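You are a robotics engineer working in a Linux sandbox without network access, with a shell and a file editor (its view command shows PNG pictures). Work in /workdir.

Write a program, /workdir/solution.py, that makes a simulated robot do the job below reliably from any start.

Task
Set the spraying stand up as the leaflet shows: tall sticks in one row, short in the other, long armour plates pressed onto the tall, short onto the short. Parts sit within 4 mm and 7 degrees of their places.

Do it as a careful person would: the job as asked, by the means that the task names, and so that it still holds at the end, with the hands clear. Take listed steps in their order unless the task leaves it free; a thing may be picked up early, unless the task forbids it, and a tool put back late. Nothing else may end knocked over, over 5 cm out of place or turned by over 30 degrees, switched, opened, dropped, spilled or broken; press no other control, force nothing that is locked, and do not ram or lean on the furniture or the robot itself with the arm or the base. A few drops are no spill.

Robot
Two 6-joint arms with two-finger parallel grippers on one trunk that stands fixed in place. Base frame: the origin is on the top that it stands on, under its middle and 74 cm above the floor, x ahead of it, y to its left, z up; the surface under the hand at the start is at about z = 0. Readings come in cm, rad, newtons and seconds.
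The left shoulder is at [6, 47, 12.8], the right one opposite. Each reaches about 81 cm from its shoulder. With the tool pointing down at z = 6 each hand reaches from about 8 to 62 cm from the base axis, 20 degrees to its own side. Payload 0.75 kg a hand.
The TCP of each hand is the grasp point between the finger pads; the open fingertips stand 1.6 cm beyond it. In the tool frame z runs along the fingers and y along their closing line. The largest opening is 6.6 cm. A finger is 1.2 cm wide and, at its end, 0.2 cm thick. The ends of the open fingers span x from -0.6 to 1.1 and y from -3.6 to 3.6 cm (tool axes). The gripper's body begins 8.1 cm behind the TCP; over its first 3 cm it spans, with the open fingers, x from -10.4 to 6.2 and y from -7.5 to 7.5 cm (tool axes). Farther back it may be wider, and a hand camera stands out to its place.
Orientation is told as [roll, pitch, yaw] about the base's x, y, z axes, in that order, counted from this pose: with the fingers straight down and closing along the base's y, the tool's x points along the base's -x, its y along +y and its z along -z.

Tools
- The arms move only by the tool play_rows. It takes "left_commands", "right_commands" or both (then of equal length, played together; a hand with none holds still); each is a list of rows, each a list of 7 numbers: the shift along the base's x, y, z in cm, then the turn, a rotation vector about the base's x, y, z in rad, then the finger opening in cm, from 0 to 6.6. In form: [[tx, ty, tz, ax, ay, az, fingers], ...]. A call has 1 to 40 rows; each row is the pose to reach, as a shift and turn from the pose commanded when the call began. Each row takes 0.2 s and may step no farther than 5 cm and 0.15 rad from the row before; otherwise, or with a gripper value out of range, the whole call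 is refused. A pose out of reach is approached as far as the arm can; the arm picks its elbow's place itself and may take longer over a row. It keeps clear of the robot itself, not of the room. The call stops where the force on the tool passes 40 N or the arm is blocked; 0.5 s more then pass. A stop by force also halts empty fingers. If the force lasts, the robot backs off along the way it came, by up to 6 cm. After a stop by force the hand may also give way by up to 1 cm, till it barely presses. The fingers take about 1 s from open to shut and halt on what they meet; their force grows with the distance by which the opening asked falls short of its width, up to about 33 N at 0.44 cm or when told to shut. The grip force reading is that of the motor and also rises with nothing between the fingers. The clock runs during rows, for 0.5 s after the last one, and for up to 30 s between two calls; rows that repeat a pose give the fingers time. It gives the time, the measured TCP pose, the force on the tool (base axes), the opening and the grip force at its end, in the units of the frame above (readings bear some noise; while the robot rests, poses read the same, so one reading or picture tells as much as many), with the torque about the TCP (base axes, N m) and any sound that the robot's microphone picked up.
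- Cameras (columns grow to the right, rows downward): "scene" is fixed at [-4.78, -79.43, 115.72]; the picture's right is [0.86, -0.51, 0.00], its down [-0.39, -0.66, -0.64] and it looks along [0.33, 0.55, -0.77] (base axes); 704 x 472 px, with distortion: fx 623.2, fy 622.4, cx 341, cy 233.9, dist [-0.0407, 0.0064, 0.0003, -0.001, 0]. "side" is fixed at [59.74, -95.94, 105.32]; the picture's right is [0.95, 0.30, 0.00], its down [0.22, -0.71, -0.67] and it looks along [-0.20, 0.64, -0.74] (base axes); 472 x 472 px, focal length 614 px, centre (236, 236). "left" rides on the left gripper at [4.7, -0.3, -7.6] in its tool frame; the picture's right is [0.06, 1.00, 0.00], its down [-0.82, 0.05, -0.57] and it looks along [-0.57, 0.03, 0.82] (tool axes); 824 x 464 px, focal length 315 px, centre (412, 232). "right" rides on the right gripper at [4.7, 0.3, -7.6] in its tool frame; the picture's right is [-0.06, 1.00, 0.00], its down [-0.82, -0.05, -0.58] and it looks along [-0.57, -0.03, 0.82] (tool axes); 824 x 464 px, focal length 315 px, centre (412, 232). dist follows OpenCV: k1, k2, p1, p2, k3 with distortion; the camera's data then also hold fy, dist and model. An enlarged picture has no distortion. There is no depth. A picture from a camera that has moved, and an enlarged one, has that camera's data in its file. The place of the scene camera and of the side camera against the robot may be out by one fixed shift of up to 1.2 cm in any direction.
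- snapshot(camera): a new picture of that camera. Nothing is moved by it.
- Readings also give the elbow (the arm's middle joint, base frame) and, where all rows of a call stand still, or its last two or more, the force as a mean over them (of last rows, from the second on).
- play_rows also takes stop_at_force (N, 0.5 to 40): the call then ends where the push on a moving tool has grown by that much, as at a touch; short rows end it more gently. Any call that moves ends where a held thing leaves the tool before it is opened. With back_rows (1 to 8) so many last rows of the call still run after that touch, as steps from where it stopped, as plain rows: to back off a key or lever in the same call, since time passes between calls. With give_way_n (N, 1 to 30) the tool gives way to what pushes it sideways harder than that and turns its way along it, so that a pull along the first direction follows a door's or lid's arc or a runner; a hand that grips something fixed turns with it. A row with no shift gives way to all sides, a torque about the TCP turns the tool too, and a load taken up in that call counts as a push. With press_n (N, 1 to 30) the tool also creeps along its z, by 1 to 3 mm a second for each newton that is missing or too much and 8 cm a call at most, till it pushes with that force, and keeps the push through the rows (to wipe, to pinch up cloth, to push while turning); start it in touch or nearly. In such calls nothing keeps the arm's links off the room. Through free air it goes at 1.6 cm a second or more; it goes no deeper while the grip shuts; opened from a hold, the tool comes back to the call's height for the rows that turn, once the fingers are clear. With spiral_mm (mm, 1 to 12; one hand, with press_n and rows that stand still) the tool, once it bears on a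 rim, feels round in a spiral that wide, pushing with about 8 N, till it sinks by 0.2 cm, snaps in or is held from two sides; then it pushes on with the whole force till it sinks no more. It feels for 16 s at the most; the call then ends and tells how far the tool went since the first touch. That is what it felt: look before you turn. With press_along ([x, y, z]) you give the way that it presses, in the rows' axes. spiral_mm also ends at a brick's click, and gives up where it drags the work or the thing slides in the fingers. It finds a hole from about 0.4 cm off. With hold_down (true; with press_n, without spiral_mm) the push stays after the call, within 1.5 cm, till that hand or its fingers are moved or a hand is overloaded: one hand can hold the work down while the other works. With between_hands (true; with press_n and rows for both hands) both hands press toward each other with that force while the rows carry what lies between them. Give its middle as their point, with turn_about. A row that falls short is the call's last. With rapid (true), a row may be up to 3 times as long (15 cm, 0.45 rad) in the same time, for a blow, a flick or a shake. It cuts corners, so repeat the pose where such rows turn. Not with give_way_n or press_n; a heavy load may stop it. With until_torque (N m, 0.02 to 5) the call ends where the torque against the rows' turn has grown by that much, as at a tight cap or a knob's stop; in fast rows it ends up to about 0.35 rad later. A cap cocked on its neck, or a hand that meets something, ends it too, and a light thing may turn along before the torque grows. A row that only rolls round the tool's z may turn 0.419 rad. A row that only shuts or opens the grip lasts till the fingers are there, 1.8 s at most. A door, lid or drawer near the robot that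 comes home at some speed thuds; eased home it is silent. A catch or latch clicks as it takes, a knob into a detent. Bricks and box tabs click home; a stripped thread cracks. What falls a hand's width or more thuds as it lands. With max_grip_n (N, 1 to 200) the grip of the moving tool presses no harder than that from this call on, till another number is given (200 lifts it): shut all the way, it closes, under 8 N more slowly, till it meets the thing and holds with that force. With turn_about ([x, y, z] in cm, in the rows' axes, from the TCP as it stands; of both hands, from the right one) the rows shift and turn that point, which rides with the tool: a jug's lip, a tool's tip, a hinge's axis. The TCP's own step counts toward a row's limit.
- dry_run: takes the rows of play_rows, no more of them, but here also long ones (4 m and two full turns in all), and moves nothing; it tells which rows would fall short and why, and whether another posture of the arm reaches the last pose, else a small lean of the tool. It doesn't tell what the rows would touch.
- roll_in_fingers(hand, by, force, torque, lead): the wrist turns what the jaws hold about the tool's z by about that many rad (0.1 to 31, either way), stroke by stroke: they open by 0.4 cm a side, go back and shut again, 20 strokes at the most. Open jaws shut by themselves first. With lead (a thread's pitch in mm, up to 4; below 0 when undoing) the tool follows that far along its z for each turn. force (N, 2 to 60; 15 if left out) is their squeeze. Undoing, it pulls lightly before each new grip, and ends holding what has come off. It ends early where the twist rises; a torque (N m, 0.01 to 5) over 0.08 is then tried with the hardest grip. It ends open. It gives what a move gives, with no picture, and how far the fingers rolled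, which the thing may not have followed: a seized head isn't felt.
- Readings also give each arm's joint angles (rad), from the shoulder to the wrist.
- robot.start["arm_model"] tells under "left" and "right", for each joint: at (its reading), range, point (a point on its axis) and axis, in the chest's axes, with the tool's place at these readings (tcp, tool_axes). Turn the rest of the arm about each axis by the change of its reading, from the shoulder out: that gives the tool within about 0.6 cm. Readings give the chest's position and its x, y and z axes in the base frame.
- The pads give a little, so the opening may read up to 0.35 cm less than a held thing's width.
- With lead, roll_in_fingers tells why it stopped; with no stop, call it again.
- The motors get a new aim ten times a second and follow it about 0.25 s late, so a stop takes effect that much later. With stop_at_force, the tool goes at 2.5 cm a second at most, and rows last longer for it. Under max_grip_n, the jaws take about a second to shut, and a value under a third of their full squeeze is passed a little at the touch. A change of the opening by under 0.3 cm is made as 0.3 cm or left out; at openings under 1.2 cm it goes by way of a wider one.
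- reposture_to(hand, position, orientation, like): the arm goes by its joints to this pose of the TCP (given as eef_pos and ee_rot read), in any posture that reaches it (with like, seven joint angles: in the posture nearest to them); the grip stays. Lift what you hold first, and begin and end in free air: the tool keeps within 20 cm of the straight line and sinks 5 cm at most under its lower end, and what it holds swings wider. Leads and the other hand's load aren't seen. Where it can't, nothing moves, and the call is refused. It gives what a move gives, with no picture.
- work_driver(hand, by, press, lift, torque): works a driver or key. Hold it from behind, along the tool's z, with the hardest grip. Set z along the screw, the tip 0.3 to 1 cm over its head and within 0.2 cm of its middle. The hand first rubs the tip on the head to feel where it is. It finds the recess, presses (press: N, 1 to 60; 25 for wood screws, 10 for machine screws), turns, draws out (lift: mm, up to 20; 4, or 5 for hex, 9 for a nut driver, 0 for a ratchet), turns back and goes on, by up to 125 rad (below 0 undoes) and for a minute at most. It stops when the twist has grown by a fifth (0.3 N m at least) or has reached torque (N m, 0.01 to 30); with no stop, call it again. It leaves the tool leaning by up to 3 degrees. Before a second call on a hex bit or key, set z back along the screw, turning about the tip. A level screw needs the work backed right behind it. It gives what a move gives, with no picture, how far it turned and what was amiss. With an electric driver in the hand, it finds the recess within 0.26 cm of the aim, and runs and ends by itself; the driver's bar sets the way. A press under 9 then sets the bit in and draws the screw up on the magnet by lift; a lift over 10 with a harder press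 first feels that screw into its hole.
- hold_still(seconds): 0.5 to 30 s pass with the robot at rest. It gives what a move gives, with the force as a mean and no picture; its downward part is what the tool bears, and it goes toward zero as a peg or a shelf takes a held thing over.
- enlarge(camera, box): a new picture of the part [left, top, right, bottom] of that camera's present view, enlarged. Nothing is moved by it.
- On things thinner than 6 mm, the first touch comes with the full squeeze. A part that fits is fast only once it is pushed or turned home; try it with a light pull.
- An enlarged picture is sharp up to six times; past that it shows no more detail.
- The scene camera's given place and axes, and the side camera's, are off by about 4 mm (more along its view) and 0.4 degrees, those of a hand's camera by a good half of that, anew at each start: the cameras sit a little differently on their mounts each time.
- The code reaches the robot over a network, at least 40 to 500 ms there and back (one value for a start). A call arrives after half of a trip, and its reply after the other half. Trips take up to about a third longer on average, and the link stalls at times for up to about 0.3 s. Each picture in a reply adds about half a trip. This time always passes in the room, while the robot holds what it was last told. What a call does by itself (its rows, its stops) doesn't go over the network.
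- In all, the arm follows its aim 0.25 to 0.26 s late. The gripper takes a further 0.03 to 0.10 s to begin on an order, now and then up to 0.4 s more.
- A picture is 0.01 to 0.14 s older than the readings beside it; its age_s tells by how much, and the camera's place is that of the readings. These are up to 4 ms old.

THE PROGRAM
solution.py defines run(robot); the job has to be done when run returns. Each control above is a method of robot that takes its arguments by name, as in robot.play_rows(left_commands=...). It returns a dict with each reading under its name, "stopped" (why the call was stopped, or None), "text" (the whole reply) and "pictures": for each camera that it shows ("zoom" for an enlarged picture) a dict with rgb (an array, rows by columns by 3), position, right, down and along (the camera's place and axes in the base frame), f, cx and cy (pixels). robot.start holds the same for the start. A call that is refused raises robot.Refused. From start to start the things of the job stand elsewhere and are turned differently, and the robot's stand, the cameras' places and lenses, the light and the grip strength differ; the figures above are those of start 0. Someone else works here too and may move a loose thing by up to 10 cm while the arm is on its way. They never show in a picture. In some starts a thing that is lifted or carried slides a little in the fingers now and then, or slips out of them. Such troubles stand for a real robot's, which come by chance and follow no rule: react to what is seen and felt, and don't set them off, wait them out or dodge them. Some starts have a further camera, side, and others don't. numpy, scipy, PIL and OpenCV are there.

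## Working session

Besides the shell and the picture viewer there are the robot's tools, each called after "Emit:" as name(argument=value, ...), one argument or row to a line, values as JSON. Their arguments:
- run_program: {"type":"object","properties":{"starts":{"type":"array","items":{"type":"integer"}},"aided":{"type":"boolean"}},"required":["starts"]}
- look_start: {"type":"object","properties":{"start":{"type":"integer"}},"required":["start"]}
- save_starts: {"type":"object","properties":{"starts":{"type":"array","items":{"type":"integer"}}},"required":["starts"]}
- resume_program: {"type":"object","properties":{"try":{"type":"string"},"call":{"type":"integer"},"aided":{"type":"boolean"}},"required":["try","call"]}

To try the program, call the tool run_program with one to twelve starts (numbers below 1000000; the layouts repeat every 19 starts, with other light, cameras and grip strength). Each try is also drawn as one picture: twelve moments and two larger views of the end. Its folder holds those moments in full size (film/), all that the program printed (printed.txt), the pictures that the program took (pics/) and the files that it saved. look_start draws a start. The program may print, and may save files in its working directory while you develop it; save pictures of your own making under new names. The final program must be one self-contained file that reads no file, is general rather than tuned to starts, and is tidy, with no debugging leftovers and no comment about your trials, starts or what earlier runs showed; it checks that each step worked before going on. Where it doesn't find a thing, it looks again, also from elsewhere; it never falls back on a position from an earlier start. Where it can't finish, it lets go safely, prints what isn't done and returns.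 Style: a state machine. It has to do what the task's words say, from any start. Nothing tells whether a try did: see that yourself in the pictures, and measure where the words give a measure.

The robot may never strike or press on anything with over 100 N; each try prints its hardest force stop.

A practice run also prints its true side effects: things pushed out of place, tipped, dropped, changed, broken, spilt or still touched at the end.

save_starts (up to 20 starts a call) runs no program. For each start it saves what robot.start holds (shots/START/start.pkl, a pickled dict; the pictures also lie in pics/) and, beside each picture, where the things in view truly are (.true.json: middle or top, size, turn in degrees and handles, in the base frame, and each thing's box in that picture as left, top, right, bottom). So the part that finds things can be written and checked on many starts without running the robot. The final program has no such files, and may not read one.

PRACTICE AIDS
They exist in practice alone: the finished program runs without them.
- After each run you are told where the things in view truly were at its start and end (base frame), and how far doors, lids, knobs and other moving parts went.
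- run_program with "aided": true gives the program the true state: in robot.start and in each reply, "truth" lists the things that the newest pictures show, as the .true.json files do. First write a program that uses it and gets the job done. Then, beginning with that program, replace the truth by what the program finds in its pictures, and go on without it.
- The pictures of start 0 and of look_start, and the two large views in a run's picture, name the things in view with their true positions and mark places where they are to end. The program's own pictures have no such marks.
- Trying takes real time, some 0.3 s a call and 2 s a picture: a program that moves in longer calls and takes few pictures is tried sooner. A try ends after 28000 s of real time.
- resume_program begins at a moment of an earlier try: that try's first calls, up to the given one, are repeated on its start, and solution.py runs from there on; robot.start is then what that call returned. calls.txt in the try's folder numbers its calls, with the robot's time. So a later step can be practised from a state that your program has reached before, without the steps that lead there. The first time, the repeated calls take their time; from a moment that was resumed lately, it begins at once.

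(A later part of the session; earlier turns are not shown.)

Emit:
run_program(
  starts=[88,89,90,92,93,96,97,98,80,83],
  aided=true,
)

```text
start 88: the program ran to its end; ended at 1292 s after 864 calls; force stops 0; side effects: prep plate is still touched; picture: runs/032_start88/film.png
truly, at the start (base frame, cm): tall painting stick middle [39.0, 19.0, 6.1], turned -90.0 degrees; tall painting stick middle [39.0, 24.0, 6.1], turned -90.0 degrees; tall painting stick middle [39.0, 29.0, 6.1], turned -90.0 degrees; tall painting stick middle [39.0, 34.0, 6.1], turned -90.0 degrees; short painting stick middle [39.0, -19.0, 4.6], turned -90.0 degrees; short painting stick middle [39.0, -24.0, 4.6], turned -90.0 degrees; short painting stick middle [39.0, -29.0, 4.6], turned -90.0 degrees; short painting stick middle [39.0, -34.0, 4.6], turned -90.0 degrees; long bent armour plate middle [33.8, 15.4, 1.5], turned 25.0 degrees; long bent armour plate middle [46.6, 41.2, 0.7], turned -90.0 degrees; long bent armour plate middle [14.5, -3.3, 1.2], turned 44.0 degrees; long bent armour plate middle [8.5, 14.0, 0.7], turned -43.0 degrees; short bent armour plate middle [44.2, -18.7, 1.5], turned 24.0 degrees; short bent armour plate middle [35.1, -29.5, 1.5], turned -151.0 degrees; short bent armour plate middle [20.1, -9.8, 1.5], turned 131.0 degrees; short bent armour plate middle [18.8, -33.8, 1.5], turned 110.0 degrees
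truly, at the end (base frame, cm): tall painting stick middle [39.1, -8.0, 6.5], turned 171.0 degrees; tall painting stick middle [39.2, 8.1, 6.5], turned -107.0 degrees; tall painting stick middle [39.2, 2.7, 6.5], turned -89.0 degrees; tall painting stick middle [39.1, -2.7, 6.5], turned -129.0 degrees; short painting stick middle [39.0, -19.0, 4.6], turned -90.0 degrees; short painting stick middle [39.0, -24.0, 4.6], turned -90.0 degrees; short painting stick middle [39.0, -29.0, 4.6], turned -90.0 degrees; short painting stick middle [39.0, -34.0, 4.6], turned -90.0 degrees; long bent armour plate middle [33.8, 15.4, 1.5], turned 25.0 degrees; long bent armour plate middle [46.6, 41.2, 0.7], turned -90.0 degrees; long bent armour plate middle [39.3, -7.6, 14.8], turned -90.0 degrees; long bent armour plate middle [8.5, 14.0, 0.7], turned -43.0 degrees; short bent armour plate middle [44.2, -18.7, 1.5], turned 24.0 degrees; short bent armour plate middle [35.1, -29.5, 1.5], turned -151.0 degrees; short bent armour plate middle [20.1, -9.8, 1.5], turned 131.0 degrees; short bent armour plate middle [18.8, -33.8, 1.5], turned 110.0 degrees
Could not line the part up just above its place: the long plate does not come over its place
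Could not line the part up just above its place: the long plate does not come over its place
real 2241 cpu 131 troubles 2

start 89: the program ran to its end; ended at 1228 s after 889 calls; force stops 0; side effects: prep stick on the floor; prep plate is still touched; picture: runs/032_start89/film.png
truly, at the start (base frame, cm): tall painting stick middle [39.0, 19.0, 6.1], turned -90.0 degrees; tall painting stick middle [39.0, 24.0, 6.1], turned -90.0 degrees; tall painting stick middle [39.0, 29.0, 6.1], turned -90.0 degrees; tall painting stick middle [39.0, 34.0, 6.1], turned -90.0 degrees; short painting stick middle [39.0, -19.0, 4.6], turned -90.0 degrees; short painting stick middle [39.0, -24.0, 4.6], turned -90.0 degrees; short painting stick middle [39.0, -29.0, 4.6], turned -90.0 degrees; short painting stick middle [39.0, -34.0, 4.6], turned -90.0 degrees; long bent armour plate middle [27.9, 10.2, 1.5], turned -90.0 degrees; long bent armour plate middle [28.8, 39.3, 1.5], turned 61.0 degrees; long bent armour plate middle [18.5, 19.4, 1.5], turned 12.0 degrees; long bent armour plate middle [19.4, 3.2, 1.5], turned 47.0 degrees; short bent armour plate middle [43.4, -14.7, 1.5], turned -16.0 degrees; short bent armour plate middle [37.0, -39.1, 1.5], turned -68.0 degrees; short bent armour plate middle [23.6, -7.4, 1.5], turned -124.0 degrees; short bent armour plate middle [15.9, -29.8, 1.5], turned 150.0 degrees
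truly, at the end (base frame, cm): tall painting stick middle [39.1, 8.2, 6.5], turned 159.0 degrees; tall painting stick middle [-56.4, 11.7, -73.4], turned -17.0 degrees; tall painting stick middle [39.2, -2.6, 6.5], turned -64.0 degrees; tall painting stick middle [47.6, -6.2, 0.6], turned 171.0 degrees; short painting stick middle [39.0, -18.9, 4.6], turned -90.0 degrees; short painting stick middle [39.0, -23.9, 4.6], turned -90.0 degrees; short painting stick middle [39.0, -28.9, 4.6], turned -90.0 degrees; short painting stick middle [39.0, -33.9, 4.6], turned -90.0 degrees; long bent armour plate middle [27.9, 10.3, 1.5], turned -90.0 degrees; long bent armour plate middle [28.8, 39.4, 1.5], turned 61.0 degrees; long bent armour plate middle [18.5, 19.4, 1.5], turned 12.0 degrees; long bent armour plate middle [39.2, -2.5, 14.4], turned 90.0 degrees; short bent armour plate middle [43.4, -14.6, 1.5], turned -16.0 degrees; short bent armour plate middle [37.0, -39.0, 1.5], turned -68.0 degrees; short bent armour plate middle [23.6, -7.3, 1.5], turned -124.0 degrees; short bent armour plate middle [15.9, -29.7, 1.5], turned 150.0 degrees
real 2161 cpu 163 troubles 0

start 90: the program ran to its end; ended at 1138 s after 828 calls; force stops 0; side effects: prep plate is still touched; picture: runs/032_start90/film.png
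truly, at the start (base frame, cm): tall painting stick middle [44.0, 19.0, 6.1], turned -90.0 degrees; tall painting stick middle [44.0, 24.0, 6.1], turned -90.0 degrees; tall painting stick middle [44.0, 29.0, 6.1], turned -90.0 degrees; tall painting stick middle [44.0, 34.0, 6.1], turned -90.0 degrees; short painting stick middle [44.0, -19.0, 4.6], turned -90.0 degrees; short painting stick middle [44.0, -24.0, 4.6], turned -90.0 degrees; short painting stick middle [44.0, -29.0, 4.6], turned -90.0 degrees; short painting stick middle [44.0, -34.0, 4.6], turned -90.0 degrees; long bent armour plate middle [49.6, 12.0, 1.5], turned 90.0 degrees; long bent armour plate middle [37.4, 39.1, 1.5], turned -25.0 degrees; long bent armour plate middle [23.0, -9.2, 1.5], turned 20.0 degrees; long bent armour plate middle [27.6, 30.4, 1.5], turned 125.0 degrees; short bent armour plate middle [43.5, -14.8, 1.5], turned 19.0 degrees; short bent armour plate middle [39.3, -39.3, 1.5], turned -106.0 degrees; short bent armour plate middle [21.1, -2.0, 1.5], turned 168.0 degrees; short bent armour plate middle [14.7, -22.1, 0.7], turned 167.0 degrees
truly, at the end (base frame, cm): tall painting stick middle [44.1, -8.1, 6.5], turned 171.0 degrees; tall painting stick middle [44.2, 8.1, 6.5], turned -105.0 degrees; tall painting stick middle [44.2, 2.8, 6.5], turned -90.0 degrees; tall painting stick middle [44.1, -2.6, 6.5], turned -115.0 degrees; short painting stick middle [44.0, -19.0, 4.6], turned -90.0 degrees; short painting stick middle [44.0, -24.0, 4.6], turned -90.0 degrees; short painting stick middle [44.0, -29.0, 4.6], turned -90.0 degrees; short painting stick middle [44.0, -34.0, 4.6], turned -90.0 degrees; long bent armour plate middle [49.6, 12.0, 1.5], turned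 90.0 degrees; long bent armour plate middle [37.4, 39.1, 1.5], turned -25.0 degrees; long bent armour plate middle [44.6, -7.6, 15.2], turned -91.0 degrees; long bent armour plate middle [27.6, 30.4, 1.5], turned 125.0 degrees; short bent armour plate middle [43.5, -14.8, 1.5], turned 19.0 degrees; short bent armour plate middle [39.3, -39.3, 1.5], turned -106.0 degrees; short bent armour plate middle [21.1, -2.0, 1.5], turned 168.0 degrees; short bent armour plate middle [14.7, -22.1, 0.7], turned 167.0 degrees
real 2163 cpu 131 troubles 0

start 92: the program ran to its end; ended at 1335 s after 854 calls; force stops 0; side effects: prep plate is still touched; picture: runs/032_start92/film.png
truly, at the start (base frame, cm): tall painting stick middle [44.0, 14.0, 6.1], turned -90.0 degrees; tall painting stick middle [44.0, 19.0, 6.1], turned -90.0 degrees; tall painting stick middle [44.0, 24.0, 6.1], turned -90.0 degrees; tall painting stick middle [44.0, 29.0, 6.1], turned -90.0 degrees; short painting stick middle [44.0, -24.0, 4.6], turned -90.0 degrees; short painting stick middle [44.0, -29.0, 4.6], turned -90.0 degrees; short painting stick middle [44.0, -34.0, 4.6], turned -90.0 degrees; short painting stick middle [44.0, -39.0, 4.6], turned -90.0 degrees; long bent armour plate middle [31.2, -2.1, 1.5], turned 13.0 degrees; long bent armour plate middle [30.1, 32.7, 1.5], turned 161.0 degrees; long bent armour plate middle [18.1, -14.3, 0.7], turned 177.0 degrees; long bent armour plate middle [27.2, -7.0, 1.5], turned -142.0 degrees; short bent armour plate middle [32.6, -16.5, 1.5], turned 142.0 degrees; short bent armour plate middle [50.4, -42.9, 1.5], turned -17.0 degrees; short bent armour plate middle [21.1, -0.9, 1.5], turned -41.0 degrees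; short bent armour plate middle [20.0, -34.3, 1.3], turned -54.0 degrees
truly, at the end (base frame, cm): tall painting stick middle [44.1, -13.0, 6.5], turned 154.0 degrees; tall painting stick middle [44.1, -7.6, 6.5], turned 174.0 degrees; tall painting stick middle [44.2, 3.2, 6.5], turned -105.0 degrees; tall painting stick middle [44.2, -2.2, 6.5], turned -138.0 degrees; short painting stick middle [44.0, -24.0, 4.6], turned -90.0 degrees; short painting stick middle [44.0, -29.0, 4.6], turned -90.0 degrees; short painting stick middle [44.0, -34.0, 4.6], turned -90.0 degrees; short painting stick middle [44.0, -39.0, 4.6], turned -90.0 degrees; long bent armour plate middle [31.2, -2.1, 1.5], turned 13.0 degrees; long bent armour plate middle [30.1, 32.7, 1.5], turned 161.0 degrees; long bent armour plate middle [18.1, -14.3, 0.7], turned 177.0 degrees; long bent armour plate middle [44.5, -12.9, 14.4], turned -91.0 degrees; short bent armour plate middle [32.6, -16.5, 1.5], turned 142.0 degrees; short bent armour plate middle [50.4, -42.9, 1.5], turned -17.0 degrees; short bent armour plate middle [21.1, -0.9, 1.5], turned -41.0 degrees; short bent armour plate middle [19.9, -34.2, 1.3], turned -54.0 degrees
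real 2625 cpu 125 troubles 0

start 93: the program ran to its end; ended at 1374 s after 837 calls; force stops 0; side effects: prep plate is still touched; picture: runs/032_start93/film.png
truly, at the start (base frame, cm): tall painting stick middle [44.0, 9.0, 6.1], turned -90.0 degrees; tall painting stick middle [44.0, 14.0, 6.1], turned -90.0 degrees; tall painting stick middle [44.0, 19.0, 6.1], turned -90.0 degrees; tall painting stick middle [44.0, 24.0, 6.1], turned -90.0 degrees; short painting stick middle [44.0, -29.0, 4.6], turned -90.0 degrees; short painting stick middle [44.0, -34.0, 4.6], turned -90.0 degrees; short painting stick middle [44.0, -39.0, 4.6], turned -90.0 degrees; short painting stick middle [44.0, -44.0, 4.6], turned -90.0 degrees; long bent armour plate middle [35.1, 10.7, 1.5], turned 46.0 degrees; long bent armour plate middle [39.8, 20.8, 1.5], turned 168.0 degrees; long bent armour plate middle [24.7, -1.9, 1.5], turned -89.0 degrees; long bent armour plate middle [30.0, -12.5, 1.5], turned 22.0 degrees; short bent armour plate middle [47.7, -26.6, 1.5], turned 128.0 degrees; short bent armour plate middle [35.3, -47.0, 1.5], turned 169.0 degrees; short bent armour plate middle [19.5, -16.3, 1.1], turned -171.0 degrees; short bent armour plate middle [23.6, -40.6, 1.5], turned 172.0 degrees
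truly, at the end (base frame, cm): tall painting stick middle [44.1, -18.0, 6.5], turned -164.0 degrees; tall painting stick middle [44.2, -12.6, 6.5], turned -167.0 degrees; tall painting stick middle [44.2, -7.3, 6.5], turned -172.0 degrees; tall painting stick middle [44.2, -1.8, 6.5], turned -125.0 degrees; short painting stick middle [44.0, -29.0, 4.6], turned -90.0 degrees; short painting stick middle [44.0, -34.0, 4.6], turned -90.0 degrees; short painting stick middle [44.0, -39.0, 4.6], turned -90.0 degrees; short painting stick middle [44.0, -44.0, 4.6], turned -90.0 degrees; long bent armour plate middle [44.3, -7.2, 14.5], turned 89.0 degrees; long bent armour plate middle [39.8, 20.8, 1.5], turned 168.0 degrees; long bent armour plate middle [24.7, -1.9, 1.5], turned -89.0 degrees; long bent armour plate middle [30.0, -12.5, 1.5], turned 22.0 degrees; short bent armour plate middle [47.7, -26.6, 1.5], turned 128.0 degrees; short bent armour plate middle [35.3, -47.0, 1.5], turned 169.0 degrees; short bent armour plate middle [19.3, -16.3, 1.1], turned -173.0 degrees; short bent armour plate middle [23.6, -40.6, 1.5], turned 172.0 degrees
real 2707 cpu 119 troubles 0

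start 96: the program ran to its end; ended at 1049 s after 781 calls; force stops 0; side effects: prep plate is still touched; picture: runs/032_start96/film.png
truly, at the start (base frame, cm): tall painting stick middle [44.0, 14.0, 6.1], turned -90.0 degrees; tall painting stick middle [44.0, 19.0, 6.1], turned -90.0 degrees; tall painting stick middle [44.0, 24.0, 6.1], turned -90.0 degrees; tall painting stick middle [44.0, 29.0, 6.1], turned -90.0 degrees; short painting stick middle [44.0, -24.0, 4.6], turned -90.0 degrees; short painting stick middle [44.0, -29.0, 4.6], turned -90.0 degrees; short painting stick middle [44.0, -34.0, 4.6], turned -90.0 degrees; short painting stick middle [44.0, -39.0, 4.6], turned -90.0 degrees; long bent armour plate middle [39.4, 10.6, 1.5], turned -24.0 degrees; long bent armour plate middle [36.6, 22.6, 1.5], turned -140.0 degrees; long bent armour plate middle [19.0, -15.4, 1.1], turned -20.0 degrees; long bent armour plate middle [29.9, 9.1, 1.5], turned 1.0 degrees; short bent armour plate middle [40.9, -22.0, 1.5], turned 89.0 degrees; short bent armour plate middle [30.9, -42.6, 1.5], turned -150.0 degrees; short bent armour plate middle [23.4, -22.9, 1.5], turned -75.0 degrees; short bent armour plate middle [23.0, -36.0, 1.5], turned 29.0 degrees
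truly, at the end (base frame, cm): tall painting stick middle [44.1, -13.0, 6.5], turned -180.0 degrees; tall painting stick middle [44.2, -7.7, 6.5], turned -165.0 degrees; tall painting stick middle [44.1, 3.1, 6.5], turned -114.0 degrees; tall painting stick middle [44.2, -2.3, 6.5], turned -105.0 degrees; short painting stick middle [44.0, -24.0, 4.6], turned -90.0 degrees; short painting stick middle [44.0, -29.0, 4.6], turned -90.0 degrees; short painting stick middle [44.0, -34.0, 4.6], turned -90.0 degrees; short painting stick middle [44.0, -39.0, 4.6], turned -90.0 degrees; long bent armour plate middle [39.4, 10.6, 1.5], turned -25.0 degrees; long bent armour plate middle [36.6, 22.6, 1.5], turned -140.0 degrees; long bent armour plate middle [19.0, -15.4, 1.1], turned -20.0 degrees; long bent armour plate middle [44.2, -2.3, 14.8], turned 90.0 degrees; short bent armour plate middle [40.9, -22.0, 1.5], turned 89.0 degrees; short bent armour plate middle [30.9, -42.6, 1.5], turned -150.0 degrees; short bent armour plate middle [23.4, -22.9, 1.5], turned -75.0 degrees; short bent armour plate middle [23.0, -36.0, 1.5], turned 29.0 degrees
real 1941 cpu 112 troubles 0

start 97: the program ran to its end; ended at 1258 s after 809 calls; force stops 0; side effects: prep plate is still touched; picture: runs/032_start97/film.png
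truly, at the start (base frame, cm): tall painting stick middle [44.0, 14.0, 6.1], turned -90.0 degrees; tall painting stick middle [44.0, 19.0, 6.1], turned -90.0 degrees; tall painting stick middle [44.0, 24.0, 6.1], turned -90.0 degrees; tall painting stick middle [44.0, 29.0, 6.1], turned -90.0 degrees; short painting stick middle [44.0, -24.0, 4.6], turned -90.0 degrees; short painting stick middle [44.0, -29.0, 4.6], turned -90.0 degrees; short painting stick middle [44.0, -34.0, 4.6], turned -90.0 degrees; short painting stick middle [44.0, -39.0, 4.6], turned -90.0 degrees; long bent armour plate middle [31.5, 5.7, 1.5], turned -90.0 degrees; long bent armour plate middle [42.5, 36.6, 1.0], turned 13.0 degrees; long bent armour plate middle [25.2, 26.9, 1.5], turned -85.0 degrees; long bent armour plate middle [21.2, 9.3, 1.5], turned 76.0 degrees; short bent armour plate middle [46.3, -19.3, 1.5], turned -40.0 degrees; short bent armour plate middle [51.9, -45.4, 0.7], turned 114.0 degrees; short bent armour plate middle [24.2, -7.6, 1.5], turned -27.0 degrees; short bent armour plate middle [17.2, -32.3, 0.7], turned -89.0 degrees
truly, at the end (base frame, cm): tall painting stick middle [44.2, -13.1, 6.5], turned -180.0 degrees; tall painting stick middle [44.1, -7.6, 6.5], turned -165.0 degrees; tall painting stick middle [44.1, 3.1, 6.5], turned -101.0 degrees; tall painting stick middle [44.1, -2.3, 6.5], turned -116.0 degrees; short painting stick middle [44.0, -24.0, 4.6], turned -90.0 degrees; short painting stick middle [44.0, -29.0, 4.6], turned -90.0 degrees; short painting stick middle [44.0, -34.0, 4.6], turned -90.0 degrees; short painting stick middle [44.0, -39.0, 4.6], turned -90.0 degrees; long bent armour plate middle [31.5, 5.7, 1.5], turned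 -90.0 degrees; long bent armour plate middle [42.5, 36.7, 0.7], turned 12.0 degrees; long bent armour plate middle [44.2, -2.3, 14.9], turned 89.0 degrees; long bent armour plate middle [21.2, 9.3, 1.5], turned 76.0 degrees; short bent armour plate middle [46.3, -19.3, 1.5], turned -40.0 degrees; short bent armour plate middle [51.9, -45.4, 0.7], turned 114.0 degrees; short bent armour plate middle [24.2, -7.6, 1.5], turned -27.0 degrees; short bent armour plate middle [17.2, -32.3, 0.7], turned -89.0 degrees
Could not line the part up just above its place: the tall stick does not come over its place
Could not hover over the part and measure it: the long plate does not show where it was
Could not line the part up just above its place: the long plate does not come over its place
real 2175 cpu 121 troubles 3

start 98: the program ran to its end; ended at 1208 s after 861 calls; force stops 0; side effects: prep plate is still touched; picture: runs/032_start98/film.png
truly, at the start (base frame, cm): tall painting stick middle [44.0, 19.0, 6.1], turned -90.0 degrees; tall painting stick middle [44.0, 24.0, 6.1], turned -90.0 degrees; tall painting stick middle [44.0, 29.0, 6.1], turned -90.0 degrees; tall painting stick middle [44.0, 34.0, 6.1], turned -90.0 degrees; short painting stick middle [44.0, -19.0, 4.6], turned -90.0 degrees; short painting stick middle [44.0, -24.0, 4.6], turned -90.0 degrees; short painting stick middle [44.0, -29.0, 4.6], turned -90.0 degrees; short painting stick middle [44.0, -34.0, 4.6], turned -90.0 degrees; long bent armour plate middle [48.3, 16.0, 1.5], turned 71.0 degrees; long bent armour plate middle [31.6, 37.7, 1.5], turned 63.0 degrees; long bent armour plate middle [22.7, 22.3, 1.5], turned 138.0 degrees; long bent armour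 plate middle [27.0, 1.4, 1.5], turned 35.0 degrees; short bent armour plate middle [44.5, -14.9, 1.5], turned -143.0 degrees; short bent armour plate middle [51.5, -30.4, 1.0], turned -89.0 degrees; short bent armour plate middle [26.1, 8.8, 1.5], turned 76.0 degrees; short bent armour plate middle [24.0, -25.1, 1.5], turned -17.0 degrees
truly, at the end (base frame, cm): tall painting stick middle [44.2, -8.0, 6.5], turned -175.0 degrees; tall painting stick middle [44.2, 8.1, 6.5], turned -105.0 degrees; tall painting stick middle [44.2, 2.8, 6.5], turned -90.0 degrees; tall painting stick middle [44.2, -2.6, 6.5], turned -127.0 degrees; short painting stick middle [44.0, -19.0, 4.6], turned -90.0 degrees; short painting stick middle [44.0, -24.0, 4.6], turned -90.0 degrees; short painting stick middle [44.0, -29.0, 4.6], turned -90.0 degrees; short painting stick middle [44.0, -34.0, 4.6], turned -90.0 degrees; long bent armour plate middle [48.3, 16.0, 1.5], turned 71.0 degrees; long bent armour plate middle [31.6, 37.7, 1.5], turned 63.0 degrees; long bent armour plate middle [22.7, 22.3, 1.5], turned 138.0 degrees; long bent armour plate middle [44.2, -7.9, 14.2], turned 89.0 degrees; short bent armour plate middle [47.5, -14.7, 1.5], turned -140.0 degrees; short bent armour plate middle [51.6, -30.4, 1.0], turned -90.0 degrees; short bent armour plate middle [26.1, 8.8, 1.5], turned 76.0 degrees; short bent armour plate middle [24.0, -25.1, 1.5], turned -17.0 degrees
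Could not hover over the part and measure it: the short plate does not show where it was
real 2569 cpu 143 troubles 1

start 80: the program ran to its end; ended at 1369 s after 827 calls; force stops 0; side effects: prep plate is still touched; picture: runs/032_start80/film.png
truly, at the start (base frame, cm): tall painting stick middle [44.0, 14.0, 6.1], turned -90.0 degrees; tall painting stick middle [44.0, 19.0, 6.1], turned -90.0 degrees; tall painting stick middle [44.0, 24.0, 6.1], turned -90.0 degrees; tall painting stick middle [44.0, 29.0, 6.1], turned -90.0 degrees; short painting stick middle [44.0, -24.0, 4.6], turned -90.0 degrees; short painting stick middle [44.0, -29.0, 4.6], turned -90.0 degrees; short painting stick middle [44.0, -34.0, 4.6], turned -90.0 degrees; short painting stick middle [44.0, -39.0, 4.6], turned -90.0 degrees; long bent armour plate middle [48.8, 10.3, 1.5], turned 17.0 degrees; long bent armour plate middle [48.5, 29.0, 1.5], turned -104.0 degrees; long bent armour plate middle [23.6, 12.1, 1.5], turned -68.0 degrees; long bent armour plate middle [25.0, 31.0, 1.5], turned -84.0 degrees; short bent armour plate middle [32.4, 0.0, 1.5], turned -25.0 degrees; short bent armour plate middle [48.1, -40.4, 1.5], turned -4.0 degrees; short bent armour plate middle [21.2, -11.2, 1.5], turned 87.0 degrees; short bent armour plate middle [20.7, -29.8, 1.5], turned -22.0 degrees
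truly, at the end (base frame, cm): tall painting stick middle [44.2, -13.1, 6.5], turned 160.0 degrees; tall painting stick middle [44.1, -7.6, 6.5], turned -158.0 degrees; tall painting stick middle [44.1, 3.2, 6.5], turned -106.0 degrees; tall painting stick middle [44.2, -2.2, 6.5], turned -96.0 degrees; short painting stick middle [44.0, -24.0, 4.6], turned -90.0 degrees; short painting stick middle [44.0, -29.0, 4.6], turned -90.0 degrees; short painting stick middle [44.0, -34.0, 4.6], turned -90.0 degrees; short painting stick middle [44.0, -39.0, 4.6], turned -90.0 degrees; long bent armour plate middle [48.8, 10.3, 1.5], turned 17.0 degrees; long bent armour plate middle [48.5, 29.0, 1.5], turned -104.0 degrees; long bent armour plate middle [44.6, -7.6, 14.4], turned -90.0 degrees; long bent armour plate middle [25.0, 31.0, 1.5], turned -83.0 degrees; short bent armour plate middle [32.4, 0.0, 1.5], turned -25.0 degrees; short bent armour plate middle [48.1, -40.4, 1.5], turned -4.0 degrees; short bent armour plate middle [21.2, -11.2, 1.5], turned 87.0 degrees; short bent armour plate middle [20.7, -29.8, 1.5], turned -22.0 degrees
Could not line the part up just above its place: the tall stick does not come over its place
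real 2756 cpu 159 troubles 1

start 83: the program ran to its end; ended at 1438 s after 816 calls; force stops 0; side effects: prep plate is still touched; picture: runs/032_start83/film.png
truly, at the start (base frame, cm): tall painting stick middle [44.0, 19.0, 6.1], turned -90.0 degrees; tall painting stick middle [44.0, 24.0, 6.1], turned -90.0 degrees; tall painting stick middle [44.0, 29.0, 6.1], turned -90.0 degrees; tall painting stick middle [44.0, 34.0, 6.1], turned -90.0 degrees; short painting stick middle [44.0, -19.0, 4.6], turned -90.0 degrees; short painting stick middle [44.0, -24.0, 4.6], turned -90.0 degrees; short painting stick middle [44.0, -29.0, 4.6], turned -90.0 degrees; short painting stick middle [44.0, -34.0, 4.6], turned -90.0 degrees; long bent armour plate middle [38.9, 16.5, 1.5], turned 111.0 degrees; long bent armour plate middle [52.7, 27.8, 0.9], turned -116.0 degrees; long bent armour plate middle [28.1, -9.2, 1.5], turned -151.0 degrees; long bent armour plate middle [21.8, 16.7, 1.5], turned 123.0 degrees; short bent armour plate middle [31.7, -0.6, 1.5], turned -16.0 degrees; short bent armour plate middle [42.8, -40.7, 1.2], turned -117.0 degrees; short bent armour plate middle [24.9, -1.0, 1.5], turned -122.0 degrees; short bent armour plate middle [30.0, -23.4, 1.5], turned -44.0 degrees
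truly, at the end (base frame, cm): tall painting stick middle [44.1, -8.0, 6.5], turned 174.0 degrees; tall painting stick middle [44.2, 8.2, 6.5], turned -106.0 degrees; tall painting stick middle [44.2, 2.8, 6.5], turned -105.0 degrees; tall painting stick middle [44.2, -2.6, 6.5], turned -117.0 degrees; short painting stick middle [44.0, -19.0, 4.6], turned -90.0 degrees; short painting stick middle [44.0, -24.0, 4.6], turned -90.0 degrees; short painting stick middle [44.0, -29.0, 4.6], turned -90.0 degrees; short painting stick middle [44.0, -34.0, 4.6], turned -90.0 degrees; long bent armour plate middle [38.9, 16.5, 1.5], turned 111.0 degrees; long bent armour plate middle [52.7, 27.8, 0.9], turned -116.0 degrees; long bent armour plate middle [45.0, -7.4, 15.2], turned -91.0 degrees; long bent armour plate middle [21.8, 16.7, 1.5], turned 123.0 degrees; short bent armour plate middle [31.7, -0.6, 1.5], turned -16.0 degrees; short bent armour plate middle [42.8, -40.8, 1.2], turned -116.0 degrees; short bent armour plate middle [24.9, -1.0, 1.5], turned -122.0 degrees; short bent armour plate middle [30.0, -23.4, 1.5], turned -44.0 degrees
real 2755 cpu 142 troubles 0
```

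```bash
cd /workdir; ls; ls dev; wc -l src/*.py; cat dev/build.sh; cat dev/xj7.py
```

```text
__pycache__
dev
pics
runs
shots
solution.py
src
src_016
src_018
src_019
src_028
src_029
src_030
src_031
start0
v
a1.py
a10.py
a11.py
a12.py
a13.py
a14.py
a15.py
a16.py
a17.py
a18.py
a19.py
a2.py
a20.py
a21.py
a22.py
a3.py
a4.py
a5.py
a6.py
a7.py
a8.py
a9.py
b1.py
b2.py
b3.py
b4.py
b5.py
b6.py
b7.py
base.py
build.sh
c1.py
c10.py
c11.py
c12.py
c13.py
c2.py
c3.py
c4.py
c5.py
c6.py
c7.py
c8.py
c9.py
d1.py
d2.py
d3.py
d4.py
d5.py
d6.py
d7.py
dbg.py
e1.py
e2.py
e3.py
e4.py
e5.py
ed.py
ed1.py
f1.py
f2.py
f3.py
f4.py
f5.py
f6.py
f7.py
fault.py
fault2.py
g1.py
g2.py
g3.py
g4.py
g5.py
g6.py
g7.py
g8.py
g9.py
h1.py
h2.py
i1.py
j1.py
j2.py
k1.py
k10.py
k11.py
k2.py
k3.py
k4.py
k5.py
k6.py
k7.py
k8.py
k9.py
lib.py
lv.py
m1.py
m2.py
mkj.py
n1.py
n2.py
n3.py
n4.py
n5.py
n6.py
n6b.py
n7.py
n8.py
p30.py
p31.py
p32.py
p33.py
p34.py
p35.py
p36.py
p37.py
p38.py
p39.py
p40.py
p41.py
q1.py
q2.py
q3.py
q4.py
q5.py
q6.py
r1.py
r2.py
r3.py
r4.py
r5.py
r6.py
r7.py
stop.py
t1.py
unused.py
ut.py
x0.py
x1.py
x1r.py
x2r.py
x3r.py
x_self.py
xj1.py
xj2.py
xj3.py
xj4.py
xj5.py
xj6.py
xj7.py
zz.py
   137 src/10_head.py
   116 src/20_kin.py
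   213 src/25_arm.py
   229 src/30_view.py
   198 src/40_locate.py
   420 src/50_things.py
   351 src/60_world.py
   311 src/70_plan.py
    94 src/80_hold.py
   494 src/90_job.py
  2563 total
#!/bin/bash
cd /workdir; cat src/*.py > dev/lib.py; cat src/*.py "$@" > solution.py; python3 -m py_compile solution.py


Job.MAX_TROUBLES=20
class DevJob(DevJob):
    touches=0
    def press(s):
        hold,arm=s.hold,s.arm;snaps=arm.snaps
        s.world.calibration.loosen_stand()
        v=0 if s.touches<4 else int(s.random.integers(3))
        s.touches+=1
        s.note('VAR',v,s.place.mount[1],len(s.robot.calls))
        if v==0: arm.creep(hold.foot,s.over_place(0.05))
        elif v==1: arm.creep(hold.foot,s.over_place(0.05),stride=1.6)
        else: arm.creep(hold.foot,s.over_place(0.05),stride=0.25)
        arm.run([arm.command]*3)
        if arm.snaps>snaps:
            hold.part.home=True;return State.RELEASE
        arm.creep(hold.foot,s.over_place(1.4),stride=0.7)
        arm.glide(shifted(arm.tool,1.8*EZ),speed=1.0)
        if s.touches>=44: return State.FINISH
        T=s.robot.last['truth']
        for m in [m for m in s.world.mounted if m[0] is TALL_STICK]:
            c=s.world.seat(*m)[:3,3]
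            if not any('stick' in t['name'] and np.linalg.norm(t['centre']-c)<2.5 for t in T): s.gone=getattr(s,'gone',set())|{m[1]}
        P=[p for p in s.world.open_places(hold.kind) if p.mount[1] not in getattr(s,'gone',())]
        if len(P)<2: return State.FINISH
        h=s.place.mount[1];s.place=min(P,key=lambda p:(p.mount[1]-h-1)%4);hold.attempts=0
        return State.CARRY
    def finish(s): return State.FINISH
    def lay_aside(s): return State.FINISH if s.touches>=44 else super().lay_aside()
```

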